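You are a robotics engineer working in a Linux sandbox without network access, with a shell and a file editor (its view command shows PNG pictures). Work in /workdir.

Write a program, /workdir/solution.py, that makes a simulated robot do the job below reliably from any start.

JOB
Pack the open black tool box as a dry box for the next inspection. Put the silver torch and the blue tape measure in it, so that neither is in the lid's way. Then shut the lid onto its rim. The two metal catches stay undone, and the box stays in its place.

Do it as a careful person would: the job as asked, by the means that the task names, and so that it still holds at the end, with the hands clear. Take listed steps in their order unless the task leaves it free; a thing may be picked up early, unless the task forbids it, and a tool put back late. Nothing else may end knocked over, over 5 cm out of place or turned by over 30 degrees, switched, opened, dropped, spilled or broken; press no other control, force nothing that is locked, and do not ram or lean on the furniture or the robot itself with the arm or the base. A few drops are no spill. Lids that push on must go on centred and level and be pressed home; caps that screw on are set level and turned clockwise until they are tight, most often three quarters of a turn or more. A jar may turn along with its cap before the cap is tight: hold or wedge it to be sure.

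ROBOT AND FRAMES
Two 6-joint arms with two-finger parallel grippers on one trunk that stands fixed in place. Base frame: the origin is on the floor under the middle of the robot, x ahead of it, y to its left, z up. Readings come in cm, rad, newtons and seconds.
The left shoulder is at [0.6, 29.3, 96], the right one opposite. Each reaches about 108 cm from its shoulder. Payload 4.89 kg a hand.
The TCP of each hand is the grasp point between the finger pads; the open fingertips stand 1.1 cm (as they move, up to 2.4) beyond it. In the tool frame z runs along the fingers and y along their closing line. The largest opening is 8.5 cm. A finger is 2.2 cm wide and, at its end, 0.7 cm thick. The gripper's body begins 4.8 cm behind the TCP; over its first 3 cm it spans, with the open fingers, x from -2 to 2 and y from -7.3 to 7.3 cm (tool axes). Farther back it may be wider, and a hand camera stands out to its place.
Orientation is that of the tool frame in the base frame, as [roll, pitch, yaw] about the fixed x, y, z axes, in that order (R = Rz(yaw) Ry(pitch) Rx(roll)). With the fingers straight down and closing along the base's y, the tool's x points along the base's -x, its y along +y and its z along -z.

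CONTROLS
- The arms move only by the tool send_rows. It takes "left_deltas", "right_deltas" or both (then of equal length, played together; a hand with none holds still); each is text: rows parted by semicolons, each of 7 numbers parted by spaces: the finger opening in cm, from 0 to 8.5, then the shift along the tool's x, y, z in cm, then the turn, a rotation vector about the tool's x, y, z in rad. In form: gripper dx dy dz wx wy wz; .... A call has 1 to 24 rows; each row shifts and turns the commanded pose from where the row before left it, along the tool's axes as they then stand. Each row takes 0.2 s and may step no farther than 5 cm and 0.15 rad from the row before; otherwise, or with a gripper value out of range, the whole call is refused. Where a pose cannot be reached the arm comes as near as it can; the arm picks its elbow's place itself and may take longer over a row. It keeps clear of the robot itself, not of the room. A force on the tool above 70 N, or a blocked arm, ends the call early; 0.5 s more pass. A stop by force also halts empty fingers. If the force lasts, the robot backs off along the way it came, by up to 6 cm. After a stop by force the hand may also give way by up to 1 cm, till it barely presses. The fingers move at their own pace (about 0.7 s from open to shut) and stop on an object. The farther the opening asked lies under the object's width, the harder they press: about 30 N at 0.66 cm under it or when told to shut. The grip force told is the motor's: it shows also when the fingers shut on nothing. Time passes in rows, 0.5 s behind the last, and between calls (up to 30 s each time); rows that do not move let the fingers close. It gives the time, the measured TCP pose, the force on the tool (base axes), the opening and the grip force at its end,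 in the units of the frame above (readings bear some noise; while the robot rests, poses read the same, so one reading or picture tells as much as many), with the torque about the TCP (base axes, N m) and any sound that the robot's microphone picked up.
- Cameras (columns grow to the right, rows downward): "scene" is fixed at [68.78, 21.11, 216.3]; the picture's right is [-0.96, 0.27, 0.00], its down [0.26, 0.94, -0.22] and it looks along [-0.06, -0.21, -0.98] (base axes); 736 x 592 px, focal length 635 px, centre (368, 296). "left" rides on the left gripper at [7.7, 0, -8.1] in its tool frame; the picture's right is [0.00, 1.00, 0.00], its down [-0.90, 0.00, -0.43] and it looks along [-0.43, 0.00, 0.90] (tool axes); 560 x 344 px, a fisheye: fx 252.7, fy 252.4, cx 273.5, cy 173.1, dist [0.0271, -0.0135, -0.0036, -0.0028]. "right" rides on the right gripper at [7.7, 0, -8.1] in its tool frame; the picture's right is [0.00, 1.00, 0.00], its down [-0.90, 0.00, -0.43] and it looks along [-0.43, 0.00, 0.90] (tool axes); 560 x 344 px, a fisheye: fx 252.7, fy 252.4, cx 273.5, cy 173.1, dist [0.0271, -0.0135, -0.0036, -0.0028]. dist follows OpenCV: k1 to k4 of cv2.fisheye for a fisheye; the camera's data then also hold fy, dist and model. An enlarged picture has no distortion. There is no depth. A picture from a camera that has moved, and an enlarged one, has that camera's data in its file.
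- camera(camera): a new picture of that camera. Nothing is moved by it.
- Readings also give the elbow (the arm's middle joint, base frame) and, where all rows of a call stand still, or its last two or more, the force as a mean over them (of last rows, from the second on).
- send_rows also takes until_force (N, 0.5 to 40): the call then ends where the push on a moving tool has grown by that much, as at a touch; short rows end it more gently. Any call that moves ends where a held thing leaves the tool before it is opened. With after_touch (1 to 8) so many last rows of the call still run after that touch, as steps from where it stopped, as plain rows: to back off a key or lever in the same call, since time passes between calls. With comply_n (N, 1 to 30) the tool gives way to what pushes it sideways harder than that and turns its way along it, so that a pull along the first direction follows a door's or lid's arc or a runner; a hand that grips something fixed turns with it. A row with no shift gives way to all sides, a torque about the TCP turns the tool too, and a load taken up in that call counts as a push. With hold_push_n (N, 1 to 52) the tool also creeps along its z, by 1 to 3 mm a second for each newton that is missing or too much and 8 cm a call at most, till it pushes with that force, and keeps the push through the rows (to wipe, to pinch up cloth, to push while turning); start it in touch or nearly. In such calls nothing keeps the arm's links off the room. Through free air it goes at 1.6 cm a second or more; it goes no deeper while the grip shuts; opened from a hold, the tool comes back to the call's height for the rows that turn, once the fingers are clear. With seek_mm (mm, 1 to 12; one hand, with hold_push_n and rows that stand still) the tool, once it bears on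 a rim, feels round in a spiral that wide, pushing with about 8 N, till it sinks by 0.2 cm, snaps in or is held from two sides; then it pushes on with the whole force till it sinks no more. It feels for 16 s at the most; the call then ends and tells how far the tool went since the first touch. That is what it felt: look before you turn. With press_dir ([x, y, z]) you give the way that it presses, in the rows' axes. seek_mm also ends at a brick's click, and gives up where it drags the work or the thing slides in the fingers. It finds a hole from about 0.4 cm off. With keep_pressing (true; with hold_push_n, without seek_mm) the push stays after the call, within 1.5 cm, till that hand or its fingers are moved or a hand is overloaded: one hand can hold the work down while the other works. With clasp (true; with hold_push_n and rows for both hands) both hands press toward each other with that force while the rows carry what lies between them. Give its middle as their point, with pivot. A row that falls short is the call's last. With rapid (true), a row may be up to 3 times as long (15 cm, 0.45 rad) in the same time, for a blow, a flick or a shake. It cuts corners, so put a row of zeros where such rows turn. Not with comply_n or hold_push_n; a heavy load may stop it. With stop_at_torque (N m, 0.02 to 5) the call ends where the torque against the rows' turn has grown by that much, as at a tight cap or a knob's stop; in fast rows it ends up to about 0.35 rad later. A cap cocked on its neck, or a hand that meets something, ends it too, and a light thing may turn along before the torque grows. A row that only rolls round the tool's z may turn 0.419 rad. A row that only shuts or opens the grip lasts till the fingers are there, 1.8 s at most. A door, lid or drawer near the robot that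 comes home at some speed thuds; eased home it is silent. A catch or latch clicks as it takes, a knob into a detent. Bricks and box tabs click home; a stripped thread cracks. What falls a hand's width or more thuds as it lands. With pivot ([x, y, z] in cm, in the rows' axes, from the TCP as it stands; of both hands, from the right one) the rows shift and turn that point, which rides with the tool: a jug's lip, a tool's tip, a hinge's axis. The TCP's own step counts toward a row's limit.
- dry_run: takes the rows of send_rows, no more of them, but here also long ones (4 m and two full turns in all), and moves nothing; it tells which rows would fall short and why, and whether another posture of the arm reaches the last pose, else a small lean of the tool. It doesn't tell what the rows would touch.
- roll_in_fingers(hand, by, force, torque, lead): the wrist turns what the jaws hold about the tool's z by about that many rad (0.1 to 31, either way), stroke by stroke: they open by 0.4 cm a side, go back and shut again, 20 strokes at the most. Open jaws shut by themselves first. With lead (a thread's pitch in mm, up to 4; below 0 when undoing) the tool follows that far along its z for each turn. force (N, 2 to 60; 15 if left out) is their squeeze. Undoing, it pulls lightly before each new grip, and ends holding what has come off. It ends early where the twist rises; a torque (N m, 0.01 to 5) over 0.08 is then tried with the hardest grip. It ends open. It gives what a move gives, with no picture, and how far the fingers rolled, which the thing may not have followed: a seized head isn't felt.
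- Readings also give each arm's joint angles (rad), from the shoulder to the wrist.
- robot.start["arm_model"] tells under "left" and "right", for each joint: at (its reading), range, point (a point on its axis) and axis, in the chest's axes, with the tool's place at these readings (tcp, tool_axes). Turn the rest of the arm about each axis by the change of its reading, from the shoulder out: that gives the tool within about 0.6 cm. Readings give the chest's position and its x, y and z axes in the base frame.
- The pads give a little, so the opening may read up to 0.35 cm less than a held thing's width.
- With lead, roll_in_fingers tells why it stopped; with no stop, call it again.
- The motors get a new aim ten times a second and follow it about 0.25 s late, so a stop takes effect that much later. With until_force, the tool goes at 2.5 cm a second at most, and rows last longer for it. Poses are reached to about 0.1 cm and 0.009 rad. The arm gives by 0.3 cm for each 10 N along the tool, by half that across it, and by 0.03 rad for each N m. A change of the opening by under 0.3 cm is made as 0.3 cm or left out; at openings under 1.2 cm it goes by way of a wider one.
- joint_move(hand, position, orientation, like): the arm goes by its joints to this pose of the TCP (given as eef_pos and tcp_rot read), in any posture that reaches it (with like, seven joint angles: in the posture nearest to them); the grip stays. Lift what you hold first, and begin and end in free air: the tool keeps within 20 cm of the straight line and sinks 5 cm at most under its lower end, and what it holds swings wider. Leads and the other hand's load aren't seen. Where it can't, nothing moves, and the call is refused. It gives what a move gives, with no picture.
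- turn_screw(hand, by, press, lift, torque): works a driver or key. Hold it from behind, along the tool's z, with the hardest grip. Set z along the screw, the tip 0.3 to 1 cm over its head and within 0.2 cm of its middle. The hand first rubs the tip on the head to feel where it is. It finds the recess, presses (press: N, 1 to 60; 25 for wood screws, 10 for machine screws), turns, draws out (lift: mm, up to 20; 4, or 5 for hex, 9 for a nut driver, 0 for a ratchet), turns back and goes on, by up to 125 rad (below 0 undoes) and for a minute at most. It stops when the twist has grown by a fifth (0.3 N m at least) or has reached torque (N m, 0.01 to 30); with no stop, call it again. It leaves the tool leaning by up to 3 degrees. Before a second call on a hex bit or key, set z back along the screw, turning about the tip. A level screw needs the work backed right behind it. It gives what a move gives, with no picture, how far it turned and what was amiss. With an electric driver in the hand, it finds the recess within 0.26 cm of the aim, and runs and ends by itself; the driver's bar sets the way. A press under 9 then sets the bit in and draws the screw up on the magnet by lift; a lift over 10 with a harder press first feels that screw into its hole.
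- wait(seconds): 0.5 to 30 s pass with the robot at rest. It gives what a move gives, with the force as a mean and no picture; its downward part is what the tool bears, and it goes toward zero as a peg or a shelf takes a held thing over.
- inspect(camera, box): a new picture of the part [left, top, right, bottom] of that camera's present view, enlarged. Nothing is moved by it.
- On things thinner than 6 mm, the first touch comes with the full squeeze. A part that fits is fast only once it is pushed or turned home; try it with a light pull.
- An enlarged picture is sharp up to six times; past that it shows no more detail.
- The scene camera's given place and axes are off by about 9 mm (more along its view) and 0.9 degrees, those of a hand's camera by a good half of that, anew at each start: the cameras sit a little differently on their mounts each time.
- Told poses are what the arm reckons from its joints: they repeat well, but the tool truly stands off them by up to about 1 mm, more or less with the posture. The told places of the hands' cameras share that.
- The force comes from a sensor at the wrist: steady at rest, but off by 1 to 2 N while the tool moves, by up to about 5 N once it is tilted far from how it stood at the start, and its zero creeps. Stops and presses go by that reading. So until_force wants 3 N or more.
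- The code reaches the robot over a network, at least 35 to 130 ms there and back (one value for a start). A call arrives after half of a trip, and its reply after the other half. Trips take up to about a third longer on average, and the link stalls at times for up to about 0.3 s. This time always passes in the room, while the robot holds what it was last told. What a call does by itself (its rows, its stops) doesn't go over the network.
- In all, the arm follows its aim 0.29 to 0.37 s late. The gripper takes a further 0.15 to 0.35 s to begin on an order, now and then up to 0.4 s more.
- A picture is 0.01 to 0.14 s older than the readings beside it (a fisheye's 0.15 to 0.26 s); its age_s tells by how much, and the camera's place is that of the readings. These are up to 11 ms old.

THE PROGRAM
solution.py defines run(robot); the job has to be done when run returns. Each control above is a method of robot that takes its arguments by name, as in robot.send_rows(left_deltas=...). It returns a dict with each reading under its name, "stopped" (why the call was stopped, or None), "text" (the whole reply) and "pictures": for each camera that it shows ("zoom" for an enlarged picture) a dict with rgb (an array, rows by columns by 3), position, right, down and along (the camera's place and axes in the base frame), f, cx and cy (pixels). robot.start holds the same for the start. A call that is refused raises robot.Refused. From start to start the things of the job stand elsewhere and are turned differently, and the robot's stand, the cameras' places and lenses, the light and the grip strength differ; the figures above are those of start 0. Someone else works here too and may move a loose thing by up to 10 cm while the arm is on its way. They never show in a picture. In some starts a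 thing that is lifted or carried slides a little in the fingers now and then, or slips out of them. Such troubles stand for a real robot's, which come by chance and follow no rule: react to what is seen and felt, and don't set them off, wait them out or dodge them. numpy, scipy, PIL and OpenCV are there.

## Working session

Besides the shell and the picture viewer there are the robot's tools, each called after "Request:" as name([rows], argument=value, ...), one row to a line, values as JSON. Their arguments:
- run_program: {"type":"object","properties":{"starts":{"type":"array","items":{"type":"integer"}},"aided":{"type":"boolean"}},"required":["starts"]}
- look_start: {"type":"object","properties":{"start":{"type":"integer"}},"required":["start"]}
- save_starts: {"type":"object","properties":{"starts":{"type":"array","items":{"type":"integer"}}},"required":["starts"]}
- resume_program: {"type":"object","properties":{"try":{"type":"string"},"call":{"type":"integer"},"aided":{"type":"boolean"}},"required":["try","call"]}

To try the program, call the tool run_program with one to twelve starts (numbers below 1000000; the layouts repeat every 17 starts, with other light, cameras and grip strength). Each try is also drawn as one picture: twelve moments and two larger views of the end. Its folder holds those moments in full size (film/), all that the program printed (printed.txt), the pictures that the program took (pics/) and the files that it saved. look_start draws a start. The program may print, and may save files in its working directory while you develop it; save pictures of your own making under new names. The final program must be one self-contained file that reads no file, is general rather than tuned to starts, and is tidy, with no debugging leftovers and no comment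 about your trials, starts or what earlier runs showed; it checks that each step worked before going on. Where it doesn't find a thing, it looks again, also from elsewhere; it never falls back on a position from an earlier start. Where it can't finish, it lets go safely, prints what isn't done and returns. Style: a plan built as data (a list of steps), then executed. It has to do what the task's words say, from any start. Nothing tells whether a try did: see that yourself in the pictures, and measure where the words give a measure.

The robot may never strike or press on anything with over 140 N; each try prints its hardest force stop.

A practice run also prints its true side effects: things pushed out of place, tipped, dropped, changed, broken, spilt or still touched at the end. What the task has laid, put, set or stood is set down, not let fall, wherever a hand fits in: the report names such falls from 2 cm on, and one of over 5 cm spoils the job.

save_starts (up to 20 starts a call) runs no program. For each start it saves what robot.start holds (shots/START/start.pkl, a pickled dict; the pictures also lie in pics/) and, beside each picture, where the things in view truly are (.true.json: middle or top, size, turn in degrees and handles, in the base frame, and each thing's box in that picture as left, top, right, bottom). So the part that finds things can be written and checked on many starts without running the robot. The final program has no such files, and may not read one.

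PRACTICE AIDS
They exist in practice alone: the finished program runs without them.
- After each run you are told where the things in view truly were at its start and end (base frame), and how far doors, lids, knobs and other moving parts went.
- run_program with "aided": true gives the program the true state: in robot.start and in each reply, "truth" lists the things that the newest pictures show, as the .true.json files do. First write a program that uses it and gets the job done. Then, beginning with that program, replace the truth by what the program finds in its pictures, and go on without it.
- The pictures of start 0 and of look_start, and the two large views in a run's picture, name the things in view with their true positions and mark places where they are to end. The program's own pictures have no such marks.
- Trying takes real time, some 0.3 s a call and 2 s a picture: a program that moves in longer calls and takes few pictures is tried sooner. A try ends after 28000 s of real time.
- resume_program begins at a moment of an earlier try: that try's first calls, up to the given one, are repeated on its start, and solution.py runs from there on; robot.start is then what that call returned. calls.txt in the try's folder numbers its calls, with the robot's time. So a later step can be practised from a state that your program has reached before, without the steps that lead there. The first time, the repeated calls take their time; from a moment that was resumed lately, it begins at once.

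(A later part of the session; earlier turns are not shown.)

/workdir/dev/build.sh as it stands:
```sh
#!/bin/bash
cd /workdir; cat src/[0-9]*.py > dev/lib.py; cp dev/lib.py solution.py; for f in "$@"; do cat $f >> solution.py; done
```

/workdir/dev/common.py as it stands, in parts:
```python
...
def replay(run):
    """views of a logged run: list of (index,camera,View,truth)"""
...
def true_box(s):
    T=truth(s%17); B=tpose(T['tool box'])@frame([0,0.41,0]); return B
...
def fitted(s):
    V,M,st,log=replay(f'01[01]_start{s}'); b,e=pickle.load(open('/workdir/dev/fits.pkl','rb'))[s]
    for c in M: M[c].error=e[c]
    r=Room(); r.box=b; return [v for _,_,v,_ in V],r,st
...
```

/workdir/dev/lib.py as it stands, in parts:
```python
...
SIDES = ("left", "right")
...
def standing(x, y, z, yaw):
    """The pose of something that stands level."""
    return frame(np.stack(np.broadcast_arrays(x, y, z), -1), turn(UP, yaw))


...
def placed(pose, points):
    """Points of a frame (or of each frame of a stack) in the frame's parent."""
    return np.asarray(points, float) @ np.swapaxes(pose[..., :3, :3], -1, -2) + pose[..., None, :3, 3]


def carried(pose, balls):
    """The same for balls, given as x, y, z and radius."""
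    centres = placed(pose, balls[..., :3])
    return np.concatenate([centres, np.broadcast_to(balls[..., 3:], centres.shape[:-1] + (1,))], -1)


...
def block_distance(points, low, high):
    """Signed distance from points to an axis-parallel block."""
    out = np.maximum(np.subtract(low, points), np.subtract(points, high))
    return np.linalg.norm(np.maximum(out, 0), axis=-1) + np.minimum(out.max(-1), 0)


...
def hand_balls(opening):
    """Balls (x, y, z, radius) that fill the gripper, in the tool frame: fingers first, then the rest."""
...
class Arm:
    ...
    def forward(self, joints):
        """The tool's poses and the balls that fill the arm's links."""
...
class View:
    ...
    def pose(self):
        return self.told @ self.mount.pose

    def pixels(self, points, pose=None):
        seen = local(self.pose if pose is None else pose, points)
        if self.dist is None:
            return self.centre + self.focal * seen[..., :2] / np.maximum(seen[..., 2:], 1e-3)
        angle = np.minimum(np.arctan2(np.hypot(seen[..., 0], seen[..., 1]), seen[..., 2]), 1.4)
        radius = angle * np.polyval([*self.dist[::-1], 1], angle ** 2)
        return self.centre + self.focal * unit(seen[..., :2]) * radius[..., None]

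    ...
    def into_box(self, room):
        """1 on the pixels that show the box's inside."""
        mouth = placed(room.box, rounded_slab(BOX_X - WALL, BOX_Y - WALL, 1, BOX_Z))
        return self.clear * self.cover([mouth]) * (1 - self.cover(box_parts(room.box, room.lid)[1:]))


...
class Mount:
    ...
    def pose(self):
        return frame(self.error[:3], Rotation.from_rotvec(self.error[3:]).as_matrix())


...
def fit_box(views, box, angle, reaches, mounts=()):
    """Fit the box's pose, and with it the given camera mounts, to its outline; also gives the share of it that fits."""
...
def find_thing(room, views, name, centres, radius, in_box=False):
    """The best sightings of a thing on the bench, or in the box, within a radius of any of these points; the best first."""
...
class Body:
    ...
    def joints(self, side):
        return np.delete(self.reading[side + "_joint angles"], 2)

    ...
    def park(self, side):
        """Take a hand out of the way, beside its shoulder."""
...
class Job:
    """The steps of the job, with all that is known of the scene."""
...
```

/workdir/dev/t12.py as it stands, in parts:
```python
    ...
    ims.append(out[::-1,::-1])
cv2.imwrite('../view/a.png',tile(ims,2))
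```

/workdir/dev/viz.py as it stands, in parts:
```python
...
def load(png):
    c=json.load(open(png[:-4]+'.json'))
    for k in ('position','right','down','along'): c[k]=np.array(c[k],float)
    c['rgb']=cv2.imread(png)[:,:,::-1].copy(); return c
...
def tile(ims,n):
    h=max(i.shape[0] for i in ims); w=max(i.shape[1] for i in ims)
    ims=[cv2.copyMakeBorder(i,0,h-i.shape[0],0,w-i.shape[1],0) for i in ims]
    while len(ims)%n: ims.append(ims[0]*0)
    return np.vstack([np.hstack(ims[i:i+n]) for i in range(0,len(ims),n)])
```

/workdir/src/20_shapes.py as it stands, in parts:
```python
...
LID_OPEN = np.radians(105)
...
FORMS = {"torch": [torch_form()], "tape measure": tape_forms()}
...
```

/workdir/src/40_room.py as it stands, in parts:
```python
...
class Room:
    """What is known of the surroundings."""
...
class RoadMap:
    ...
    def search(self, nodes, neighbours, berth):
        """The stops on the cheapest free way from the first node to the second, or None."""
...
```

```bash
cd /workdir; cat > dev/x2.py <<'E'


import pickle
def self_gaps(arm, q, opening):
    p, l = arm.forward(q)
    h = carried(p, hand_balls(opening))
    sh = np.array([[*(arm.base * arm.mirror), 7.0]])
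    def g(a, b): return (np.linalg.norm(a[..., :, None, :3] - b[..., None, :, :3], axis=-1) - a[..., :, None, 3] - b[..., None, :, 3]).min((-1, -2))
    allb = np.concatenate([l[..., 4:, :], h], -2)
    return np.stack([g(h[..., :48, :], l[..., 14:17, :]), g(h, l[..., 6:14, :]), g(np.concatenate([l[..., 14:, :], h], -2), l[..., :6, :]),
                     g(np.concatenate([l[..., 10:, :], h], -2), np.broadcast_to(sh, l.shape[:-2] + (1, 4))),
                     (np.hypot(allb[..., 0], allb[..., 1]) - 8 - allb[..., 3]).min(-1),
                     (block_distance(allb[..., :3], [-15, -60, 0], [22, 60, 84]) - allb[..., 3]).min(-1)], -1)
def run(robot):
    job = Job(robot); job.room.box = standing(170, 0, 93, 0)
    for s in SIDES: job.body.park(s)
    rng = np.random.default_rng(1); out = []
    side = 'left'; arm = job.body.arms[side]; q0 = job.body.joints(side)
    n = 0
    while n < 260:
        kind = n % 5
        q = rng.uniform([-1.2, -1, 0.6, -0.5, 0.3, -2.9], [1.9, 1.2, 2.76, 4.6, 2.84, 2.9])
        opening = rng.choice([1.0, 3.2, 5.7, 8.5])
        qs = np.linspace(q0, q, 24 * 5 + 1)[1:]
        G = self_gaps(arm, qs, opening)
        if G[:, kind].min() > 0.5: continue
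        k = np.argmax(G[:, kind] < 0.5)
        others = np.delete(G[:k + 1], kind, 1)
        if (others.min(0) < np.delete([4, 4, 4, 4, 4, 1], kind)).any(): continue
        k0 = np.argmax(G[:, kind] < 7) if kind else max(k - 25, 0)
        k1 = min(len(qs) - 1, k + 12)
        idx = np.unique(np.concatenate([np.linspace(0, k0, 8), np.linspace(k0, k1, 16)]).astype(int))
        poses = arm.forward(qs[idx])[0]
        moves = np.linalg.inv(np.concatenate([job.body.pose(side)[None], poses[:-1]])) @ poses
        rows = np.column_stack([np.full(len(idx), opening), moves[:, :3, 3], Rotation.from_matrix(moves[:, :3, :3]).as_rotvec()])
        try: r = robot.dry_run(left_deltas="; ".join(" ".join(f"{v:.4f}" for v in row) for row in rows))
        except robot.Refused as e: print(e); continue
        out.append((kind, opening, qs[idx], G[idx], r['text'])); n += 1
    pickle.dump(out, open('dry.pkl', 'wb'))
    print(out[0][-1], out[1][-1])
E
dev/build.sh dev/x2.py
```

```text
(no output)
```

Request:
run_program(starts=[34], aided=true)

```text
start 34: the program ran to its end; ended at 132 s after 262 calls; force stops 0; side effects: none; picture: runs/014_start34/film.png
truly, at the start (base frame, cm): torch middle [71.0, -37.2, 95.2], turned 143.0 degrees; tool box middle [72.6, -3.0, 99.1], turned -88.0 degrees; tape measure middle [61.6, 36.6, 96.3], turned -46.0 degrees; tool box lid middle [90.6, -2.4, 114.8], turned to 105.0 degrees (shut 0.0, open 105.0); right tool box catch middle [59.9, -14.7, 101.4], turned to 90.0 degrees (shut 0.0, open 90.0); left tool box catch middle [59.2, 7.7, 101.4], turned to 90.0 degrees (shut 0.0, open 90.0)
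truly, at the end (base frame, cm): torch middle [71.0, -37.2, 95.2], turned 143.0 degrees; tool box middle [72.6, -3.0, 99.1], turned -88.0 degrees; tape measure middle [61.6, 36.6, 96.3], turned -46.0 degrees; tool box lid middle [90.6, -2.4, 114.8], turned to 105.0 degrees (shut 0.0, open 105.0)
truly, parts that move: tool box lid turns from 0 (shut) to 105 (open) degrees: 105 at the start, 105 to 105 on the way, 105 at the end; right tool box catch turns from 0 (shut) to 90 (open) degrees: 90 at the start, 90 to 90 on the way, 90 at the end; left tool box catch turns from 0 (shut) to 90 (open) degrees: 90 at the start, 90 to 90 on the way, 90 at the end
every row is in reach left hand would fall short: row 23 (row 23: the arm would meet the robot's body; short by 2.4 cm and 0.192 rad; no clear posture reaches the last pose from here; it does with the tool turned by [0.035, -0.244, 0.087] rad about the base axes)
```

```bash
cd /workdir/dev; cat > t16.py <<'E'
from common import *
import re
out=pickle.load(open('/workdir/runs/014_start34/dry.pkl','rb'))
for kind in range(5):
    res=[];ok=[];oth=[]
    for k,op,q,G,t in out:
        if k!=kind: continue
        m=re.search(r'\(row (\d+): ([^;]*);',t)
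        if not m: ok.append(round(G[:,k].min(),1)); continue
        i=int(m.group(1))-1
        if 'body' not in m.group(2): oth.append(m.group(2)); continue
        res.append((round(G[i,k],1),round(G[i-1,k],1),op,i,q[i].round(1).tolist(),G[i].round(0).tolist()))
    res.sort(reverse=True)
    print(kind,'ok',sorted(ok),len(oth),set(oth)); print(' first bad',[r[0] for r in res])
    for r in res[:5]: print('   ',r)
E
python3 t16.py
```

```text
0 ok [np.float64(-1.0), np.float64(-0.9), np.float64(-0.8), np.float64(-0.8), np.float64(-0.8), np.float64(-0.8), np.float64(-0.8), np.float64(-0.7), np.float64(-0.7), np.float64(-0.7), np.float64(-0.7), np.float64(-0.7), np.float64(-0.7), np.float64(-0.6), np.float64(-0.6), np.float64(-0.6), np.float64(-0.6), np.float64(-0.6), np.float64(-0.6), np.float64(-0.5), np.float64(-0.5), np.float64(-0.5), np.float64(-0.5), np.float64(-0.5), np.float64(-0.5), np.float64(-0.4), np.float64(-0.4), np.float64(-0.3), np.float64(-0.2), np.float64(-0.2), np.float64(-0.2), np.float64(-0.2), np.float64(-0.1), np.float64(-0.1), np.float64(-0.0), np.float64(0.1), np.float64(0.1), np.float64(0.2), np.float64(0.2), np.float64(0.3), np.float64(0.3), np.float64(0.4), np.float64(0.5), np.float64(0.5)] 0 set()
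 first bad [np.float64(4.2), np.float64(2.4), np.float64(2.1), np.float64(1.4), np.float64(1.3), np.float64(1.3), np.float64(1.3), np.float64(1.1)]
    (np.float64(4.2), np.float64(4.1), np.float64(3.2), 7, [0.4, -0.5, 1.2, 2.5, 2.5, -1.7], [4.0, 7.0, 27.0, 45.0, 15.0, 43.0])
    (np.float64(2.4), np.float64(2.7), np.float64(3.2), 13, [0.6, 0.2, 1.9, 1.6, 2.6, -1.9], [2.0, 6.0, 24.0, 29.0, 18.0, 24.0])
    (np.float64(2.1), np.float64(2.3), np.float64(3.2), 12, [0.6, -0.7, 1.2, 1.3, 2.6, 0.8], [2.0, 6.0, 26.0, 44.0, 17.0, 39.0])
    (np.float64(1.4), np.float64(1.7), np.float64(8.5), 14, [-0.4, -0.6, 1.9, 1.9, 2.6, 0.7], [1.0, 6.0, 24.0, 30.0, 16.0, 41.0])
    (np.float64(1.3), np.float64(1.7), np.float64(8.5), 14, [-0.1, 0.3, 1.2, 2.9, 2.6, -2.1], [1.0, 6.0, 28.0, 43.0, 27.0, 47.0])
1 ok [np.float64(-2.8), np.float64(-2.4), np.float64(-1.3), np.float64(-1.3), np.float64(-1.1), np.float64(-1.1), np.float64(-1.1), np.float64(-1.0), np.float64(-1.0), np.float64(-0.9), np.float64(-0.8), np.float64(-0.4), np.float64(-0.1), np.float64(-0.1)] 1 {'joint 6 at its end (1 is at the shoulder)'}
 first bad [np.float64(2.0), np.float64(1.5), np.float64(1.2), np.float64(1.0), np.float64(0.9), np.float64(0.6), np.float64(0.6), np.float64(0.6), np.float64(0.5), np.float64(0.4), np.float64(0.4), np.float64(0.4), np.float64(0.4), np.float64(0.3), np.float64(0.3), np.float64(0.2), np.float64(0.2), np.float64(0.2), np.float64(0.2), np.float64(0.1), np.float64(-0.0), np.float64(-0.1), np.float64(-0.1), np.float64(-0.5), np.float64(-0.5), np.float64(-0.5), np.float64(-0.6), np.float64(-0.6), np.float64(-0.8), np.float64(-0.8), np.float64(-0.9), np.float64(-0.9), np.float64(-0.9), np.float64(-1.0), np.float64(-1.2), np.float64(-1.2), np.float64(-1.6)]
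    (np.float64(2.0), np.float64(2.9), np.float64(1.0), 18, [-0.8, 0.1, 2.0, 0.2, 2.4, 1.1], [5.0, 2.0, 13.0, 17.0, 28.0, 24.0])
    (np.float64(1.5), np.float64(2.6), np.float64(1.0), 19, [-0.3, 0.7, 1.7, -0.1, 1.9, -1.6], [8.0, 1.0, 8.0, 26.0, 41.0, 25.0])
    (np.float64(1.2), np.float64(2.1), np.float64(5.7), 19, [-0.2, -0.5, 0.9, 0.3, 2.4, 1.2], [4.0, 1.0, 20.0, 46.0, 16.0, 43.0])
    (np.float64(1.0), np.float64(1.7), np.float64(1.0), 19, [-0.6, 0.5, 2.0, 0.1, 2.2, 1.7], [5.0, 1.0, 9.0, 17.0, 39.0, 18.0])
    (np.float64(0.9), np.float64(1.2), np.float64(1.0), 19, [-0.2, 0.1, 1.3, -0.0, 2.0, -2.5], [8.0, 1.0, 10.0, 34.0, 24.0, 46.0])
2 ok [np.float64(-2.9), np.float64(-2.5), np.float64(-2.2), np.float64(-2.2), np.float64(-0.8), np.float64(-0.7), np.float64(-0.7), np.float64(-0.6), np.float64(-0.5), np.float64(-0.2), np.float64(-0.0), np.float64(0.1)] 0 set()
 first bad [np.float64(2.8), np.float64(2.5), np.float64(2.0), np.float64(1.9), np.float64(1.4), np.float64(1.3), np.float64(1.2), np.float64(1.1), np.float64(1.0), np.float64(0.9), np.float64(0.9), np.float64(0.6), np.float64(0.5), np.float64(0.3), np.float64(0.2), np.float64(-0.2), np.float64(-0.2), np.float64(-0.3), np.float64(-0.3), np.float64(-0.4), np.float64(-0.4), np.float64(-0.4), np.float64(-0.5), np.float64(-0.6), np.float64(-0.7), np.float64(-0.8), np.float64(-0.9), np.float64(-0.9), np.float64(-1.0), np.float64(-1.2), np.float64(-1.2), np.float64(-1.5), np.float64(-1.7), np.float64(-1.8), np.float64(-1.8), np.float64(-1.9), np.float64(-2.1), np.float64(-2.1), np.float64(-2.3), np.float64(-2.7)]
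    (np.float64(2.8), np.float64(3.3), np.float64(8.5), 13, [-0.7, -0.1, 2.2, 0.7, 1.5, 0.8], [11.0, 10.0, 3.0, 8.0, 19.0, 15.0])
    (np.float64(2.5), np.float64(3.1), np.float64(8.5), 13, [0.4, -0.6, 2.2, 0.5, 1.7, 0.4], [9.0, 9.0, 3.0, 9.0, 15.0, 23.0])
    (np.float64(2.0), np.float64(2.6), np.float64(5.7), 14, [-0.3, 0.3, 2.2, 0.7, 1.4, 0.8], [13.0, 10.0, 2.0, 12.0, 24.0, 10.0])
    (np.float64(1.9), np.float64(2.5), np.float64(1.0), 14, [-0.0, -0.7, 2.2, 0.5, 1.3, -0.5], [9.0, 9.0, 2.0, 13.0, 13.0, 25.0])
    (np.float64(1.4), np.float64(2.3), np.float64(8.5), 15, [0.1, 0.1, 2.2, 0.7, 1.5, -1.6], [10.0, 10.0, 1.0, 9.0, 19.0, 12.0])
3 ok [] 0 set()
 first bad [np.float64(4.1), np.float64(3.5), np.float64(3.5), np.float64(3.4), np.float64(3.4), np.float64(3.2), np.float64(3.1), np.float64(2.8), np.float64(2.8), np.float64(2.7), np.float64(2.7), np.float64(2.7), np.float64(2.7), np.float64(2.5), np.float64(2.3), np.float64(2.3), np.float64(2.0), np.float64(2.0), np.float64(2.0), np.float64(1.9), np.float64(1.9), np.float64(1.9), np.float64(1.9), np.float64(1.9), np.float64(1.8), np.float64(1.8), np.float64(1.8), np.float64(1.8), np.float64(1.7), np.float64(1.6), np.float64(1.6), np.float64(1.4), np.float64(1.4), np.float64(1.4), np.float64(1.3), np.float64(1.3), np.float64(1.2), np.float64(1.2), np.float64(1.2), np.float64(1.1), np.float64(1.0), np.float64(1.0), np.float64(0.8), np.float64(0.8), np.float64(0.7), np.float64(0.6), np.float64(0.5), np.float64(0.3), np.float64(0.2), np.float64(0.2), np.float64(0.0), np.float64(-0.4)]
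    (np.float64(4.1), np.float64(4.6), np.float64(1.0), 11, [-0.1, -0.1, 2.2, 0.6, 2.0, -1.8], [8.0, 7.0, 8.0, 4.0, 21.0, 16.0])
    (np.float64(3.5), np.float64(4.3), np.float64(8.5), 12, [0.2, 0.2, 2.3, 0.8, 1.9, 0.1], [7.0, 7.0, 7.0, 3.0, 22.0, 9.0])
    (np.float64(3.5), np.float64(4.2), np.float64(1.0), 11, [-0.6, -0.1, 2.2, 0.8, 1.8, 0.2], [8.0, 9.0, 7.0, 4.0, 21.0, 16.0])
    (np.float64(3.4), np.float64(4.1), np.float64(1.0), 12, [-0.3, 0.2, 2.3, 0.9, 1.8, 1.1], [10.0, 9.0, 8.0, 3.0, 27.0, 8.0])
    (np.float64(3.4), np.float64(4.0), np.float64(3.2), 12, [0.1, -0.6, 2.2, 0.6, 2.1, 1.2], [7.0, 6.0, 7.0, 3.0, 20.0, 22.0])
4 ok [np.float64(-8.9), np.float64(-8.5), np.float64(-8.4), np.float64(-8.2), np.float64(-7.9), np.float64(-7.9), np.float64(-7.7), np.float64(-7.5), np.float64(-7.5), np.float64(-7.4), np.float64(-7.4), np.float64(-7.3), np.float64(-6.8), np.float64(-6.7), np.float64(-6.6), np.float64(-6.5), np.float64(-6.4), np.float64(-6.4), np.float64(-5.9), np.float64(-5.8), np.float64(-5.0), np.float64(-5.0), np.float64(-4.8), np.float64(-3.6), np.float64(-3.0), np.float64(-2.4), np.float64(-2.0), np.float64(-2.0), np.float64(-1.8), np.float64(-1.3), np.float64(-0.6), np.float64(-0.6), np.float64(-0.4), np.float64(-0.4), np.float64(-0.2), np.float64(-0.2), np.float64(-0.1), np.float64(0.7)] 11 {'the arm would meet the other arm'}
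 first bad [np.float64(-1.0), np.float64(-8.6), np.float64(-9.4)]
    (np.float64(-1.0), np.float64(-1.9), np.float64(3.2), 15, [0.6, -0.5, 1.0, 0.6, 0.7, -2.0], [15.0, 11.0, 27.0, 48.0, -1.0, 43.0])
    (np.float64(-8.6), np.float64(-3.5), np.float64(3.2), 15, [1.3, 0.0, 0.9, 2.2, 1.7, 1.2], [10.0, 10.0, 27.0, 49.0, -9.0, 48.0])
    (np.float64(-9.4), np.float64(-4.2), np.float64(1.0), 15, [1.3, -0.2, 1.7, 2.1, 2.2, -1.5], [4.0, 9.0, 27.0, 35.0, -9.0, 47.0])
```

```bash
cd /workdir; cat > dev/x3.py <<'E'


import pickle, re
def run(robot):
    job = Job(robot); job.room.box = standing(170, 0, 93, 0)
    for s in SIDES: job.body.park(s)
    for side in SIDES:
      arm = job.body.arms[side]; q0 = job.body.joints(side)
      for opening in ((0.0, 3.2, 5.7, 8.5) if side == 'left' else (3.2,)):
        line = []
        for q5 in np.arange(-2.8, 2.9, 0.2):
            q = np.array([-0.3, 0.0, 1.2, 2.0, 2.0, q5])
            qs = np.vstack([np.linspace(q0, q, 5)[1:], q + np.outer(np.linspace(0.2, 0.9, 20), np.eye(6)[4])])
            poses = arm.forward(qs)[0]
            moves = np.linalg.inv(np.concatenate([job.body.pose(side)[None], poses[:-1]])) @ poses
            rows = np.column_stack([np.full(len(qs), opening), moves[:, :3, 3], Rotation.from_matrix(moves[:, :3, :3]).as_rotvec()])
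            t = robot.dry_run(**{side + '_deltas': "; ".join(" ".join(f"{v:.4f}" for v in row) for row in rows)})['text']
            m = re.search(r'\(row (\d+): ([^;]*);', t)
            line.append('%.1f:%s' % (q5, '-' if not m else '%.2f%s' % (qs[int(m.group(1)) - 1, 4], '' if 'body' in m.group(2) else '?')))
        print(side, opening, ' '.join(line))
E
dev/build.sh dev/x3.py
```

```text
(no output)
```

Request:
run_program(starts=[34], aided=true)

```text
start 34: the program ran to its end; ended at 20 s after 147 calls; force stops 0; side effects: none; picture: runs/015_start34/film.png
truly, at the start (base frame, cm): torch middle [71.0, -37.2, 95.2], turned 143.0 degrees; tool box middle [72.6, -3.0, 99.1], turned -88.0 degrees; tape measure middle [61.6, 36.6, 96.3], turned -46.0 degrees; tool box lid middle [90.6, -2.4, 114.8], turned to 105.0 degrees (shut 0.0, open 105.0); right tool box catch middle [59.9, -14.7, 101.4], turned to 90.0 degrees (shut 0.0, open 90.0); left tool box catch middle [59.2, 7.7, 101.4], turned to 90.0 degrees (shut 0.0, open 90.0)
truly, at the end (base frame, cm): torch middle [71.0, -37.2, 95.2], turned 143.0 degrees; tool box middle [72.6, -3.0, 99.1], turned -88.0 degrees; tape measure middle [61.6, 36.6, 96.3], turned -46.0 degrees; tool box lid middle [90.6, -2.4, 114.8], turned to 105.0 degrees (shut 0.0, open 105.0)
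truly, parts that move: tool box lid turns from 0 (shut) to 105 (open) degrees: 105 at the start, 105 to 105 on the way, 105 at the end; right tool box catch turns from 0 (shut) to 90 (open) degrees: 90 at the start, 90 to 90 on the way, 90 at the end; left tool box catch turns from 0 (shut) to 90 (open) degrees: 90 at the start, 90 to 90 on the way, 90 at the end
left 0.0 -2.8:- -2.6:2.61 -2.4:2.57 -2.2:2.57 -2.0:2.57 -1.8:2.61 -1.6:2.64 -1.4:2.75 -1.2:2.83 -1.0:- -0.8:- -0.6:- -0.4:- -0.2:- 0.0:- 0.2:- 0.4:- 0.6:2.61 0.8:2.57 1.0:2.57 1.2:2.57 1.4:2.61 1.6:2.68 1.8:2.75 2.0:2.86 2.2:- 2.4:- 2.6:- 2.8:-
left 3.2 -2.8:- -2.6:2.61 -2.4:2.57 -2.2:2.57 -2.0:2.57 -1.8:2.61 -1.6:2.64 -1.4:2.75 -1.2:2.83 -1.0:- -0.8:- -0.6:- -0.4:- -0.2:- 0.0:- 0.2:- 0.4:- 0.6:2.61 0.8:2.57 1.0:2.57 1.2:2.57 1.4:2.61 1.6:2.68 1.8:2.75 2.0:2.86 2.2:- 2.4:- 2.6:- 2.8:-
left 5.7 -2.8:- -2.6:2.61 -2.4:2.57 -2.2:2.57 -2.0:2.57 -1.8:2.61 -1.6:2.64 -1.4:2.75 -1.2:2.83 -1.0:- -0.8:- -0.6:- -0.4:- -0.2:- 0.0:- 0.2:- 0.4:- 0.6:2.61 0.8:2.57 1.0:2.57 1.2:2.57 1.4:2.61 1.6:2.68 1.8:2.75 2.0:2.86 2.2:- 2.4:- 2.6:- 2.8:-
left 8.5 -2.8:- -2.6:2.61 -2.4:2.57 -2.2:2.57 -2.0:2.57 -1.8:2.61 -1.6:2.64 -1.4:2.75 -1.2:2.83 -1.0:- -0.8:- -0.6:- -0.4:- -0.2:- 0.0:- 0.2:- 0.4:- 0.6:2.61 0.8:2.57 1.0:2.57 1.2:2.57 1.4:2.61 1.6:2.68 1.8:2.75 2.0:2.86 2.2:- 2.4:- 2.6:- 2.8:-
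right 3.2 -2.8:- -2.6:2.61 -2.4:2.57 -2.2:2.57 -2.0:2.57 -1.8:2.61 -1.6:2.64 -1.4:2.75 -1.2:2.83 -1.0:- -0.8:- -0.6:- -0.4:- -0.2:- 0.0:- 0.2:- 0.4:- 0.6:2.61 0.8:2.57 1.0:2.57 1.2:2.57 1.4:2.61 1.6:2.68 1.8:2.75 2.0:2.86 2.2:- 2.4:- 2.6:- 2.8:-
```

```bash
cd /workdir; head -22 runs/013_start38/printed.txt; cat dev/t2.py; cd dev; cat > t17.py <<'E'
from common import *
for s in range(17,34):
    vs,r,st=fitted(s); r.things={}
    out=[]
    for name in FORMS:
        c=placed(r.box,[[-9,0,0],[9,0,0]])
        out.append([round(find_thing(r,[v],name,c,12,True)[0].score,2) for v in vs[3:]])
    print(s,max(out[0]),max(out[1]),flush=True)
E
python3 t17.py
```

```text
box at [72.  7. 93.], 90% of its outline fits
done: find and measure the open box
   torch in_box=False at [ 74.2 -49.5  93. ] yaw 84 score 0.85
   tape measure in_box=False at [71.  31.2 93. ] yaw 19 score 0.68
done: find the torch and the tape measure
   plan left 0.00 0.25 to [62.8  8.1 93.4]
   standoff: off 0.15 score 0.69
   at grip: off 0.36 score 0.58
   width 3.21 force [0.1 0.3 1.2]
   box check 0.91 0.90 [-0.02  0.04  0.  ]
   [stopped] 56 stopped in row 17 (left hand): the force on the tool changed by as much as was asked; the commanded pose now lies on the row's line, as far along as the tool got
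   set down off [0.01 0.03 0.01] force [ 0.2 -0.7 -0.5] width 3.21
   tape measure in_box=True at [63.1  8.1 93.4] yaw 51 score 0.82
the tape measure is in the box
done: put the first of the two into the box
   plan right 0.10 1.17 to [72. 28. 93.]
   standoff: off 1.85 score 0.87
   plan right 0.10 1.16 to [72. 28. 93.]
   standoff: off 0.15 score 0.87
   at grip: off 0.50 score 0.00
   width 3.00 force [ 0.4 -0.1  1.7]
   box check 0.84 0.83 [-0.02  0.01  0.  ]
from common import *
def tilt(P): return np.degrees(np.arccos(min(1,-P[2,2])))
for s in map(int,sys.argv[1:]) if sys.argv[1:] else range(17,34):
    r,arms,vs=full_room(s); line=f'{s}'
    for name in ('torch','tape measure'):
        for leg in range(3):
            t=time.time(); mv=plan_move(r,arms,name)
            if mv is None: line+=' NONE'; break
            p,d=mv; arm=arms[p.side]; t1=time.time(); seen=r.things.pop(name)
            w=RoadMap(r,arm,arm.inverse(p.way[-1]),arm.inverse(d.way[-1]),seen.form.width,carried(p.held,seen.form.balls)).route([])
            r.things[name]=Sighting(seen.form,d.rest); l=local(r.box,d.rest[:3,3]); inb=abs(l[0])<20 and abs(l[1])<10
            P=arm.forward(w)[0] if w is not None else None
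            line+=' | %s %s c%.1f+%.1f tilt%.0f %s z%.0f x%.0f %.1f+%.1fs'%(name[:4],p.side[0],p.cost,d.cost,tilt(p.way[0]),'box' if inb else str(d.rest[:2,3].round()),P[:,2,3].max()-93 if w is not None else -1,r.clutter.inland(P[:,:3,3]).min() if w is not None else -99,t1-t,time.time()-t1)
            if inb: break
    print(line,flush=True)
17 0.14 0.0
18 0.23 0.0
19 0.17 0.0
20 0.21 0.0
21 0.15 0.08
22 0.18 0.0
23 0.19 0.0
24 0.14 0.0
25 0.13 0.0
26 0.44 0.0
27 0.12 0.0
28 0.09 0.0
29 0.2 0.0
30 0.21 0.0
31 0.19 0.0
32 0.14 0.0
33 0.21 0.0
```

```bash
cd /workdir/dev; cat > t18.py <<'E'
from common import *
from viz import tile
ims=[]
def show(v,seen,txt):
    im=v.rgb[:,:,::-1].copy()
    for c,_ in seen.form.parts:
        cv2.polylines(im,[cv2.convexHull(np.round(v.pixels(placed(seen.pose,c))).astype(np.int32))],True,(0,255,0),1)
    cv2.putText(im,txt,(5,20),0,0.6,(0,255,0),2); ims.append(cv2.resize(im,(560,344)))
    ims.append(cv2.resize(cv2.cvtColor((255*v.maps['silver']*v.into_box(r)).astype(np.uint8),cv2.COLOR_GRAY2BGR),(560,344)))
vs,r,st=fitted(26); r.things={}
res=[(find_thing(r,[v],'torch',placed(r.box,[[-9,0,0],[9,0,0]]),12,True)[0],v) for v in vs[3:]]
seen,v=max(res,key=lambda t:t[0].score); show(v,seen,'%.2f'%seen.score)
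V,M,st,log=replay('013_start38'); r=Room(); r.box=true_box(38)
r.box,sup=fit_box([v for _,_,v,_ in V[:10]],r.box,LID_OPEN,(2,1.2,.6,.3,.3),M.values())
for i,c,v,_ in V:
    if 105<i<116: seen=find_thing(r,[v],'torch',[[78,7.6,93]],12,True)[0]; show(v,seen,'%d %.2f'%(i,seen.score))
cv2.imwrite('../view/a.png',tile(ims[:8],2))
E
python3 t18.py
```

```text
(no output)
```

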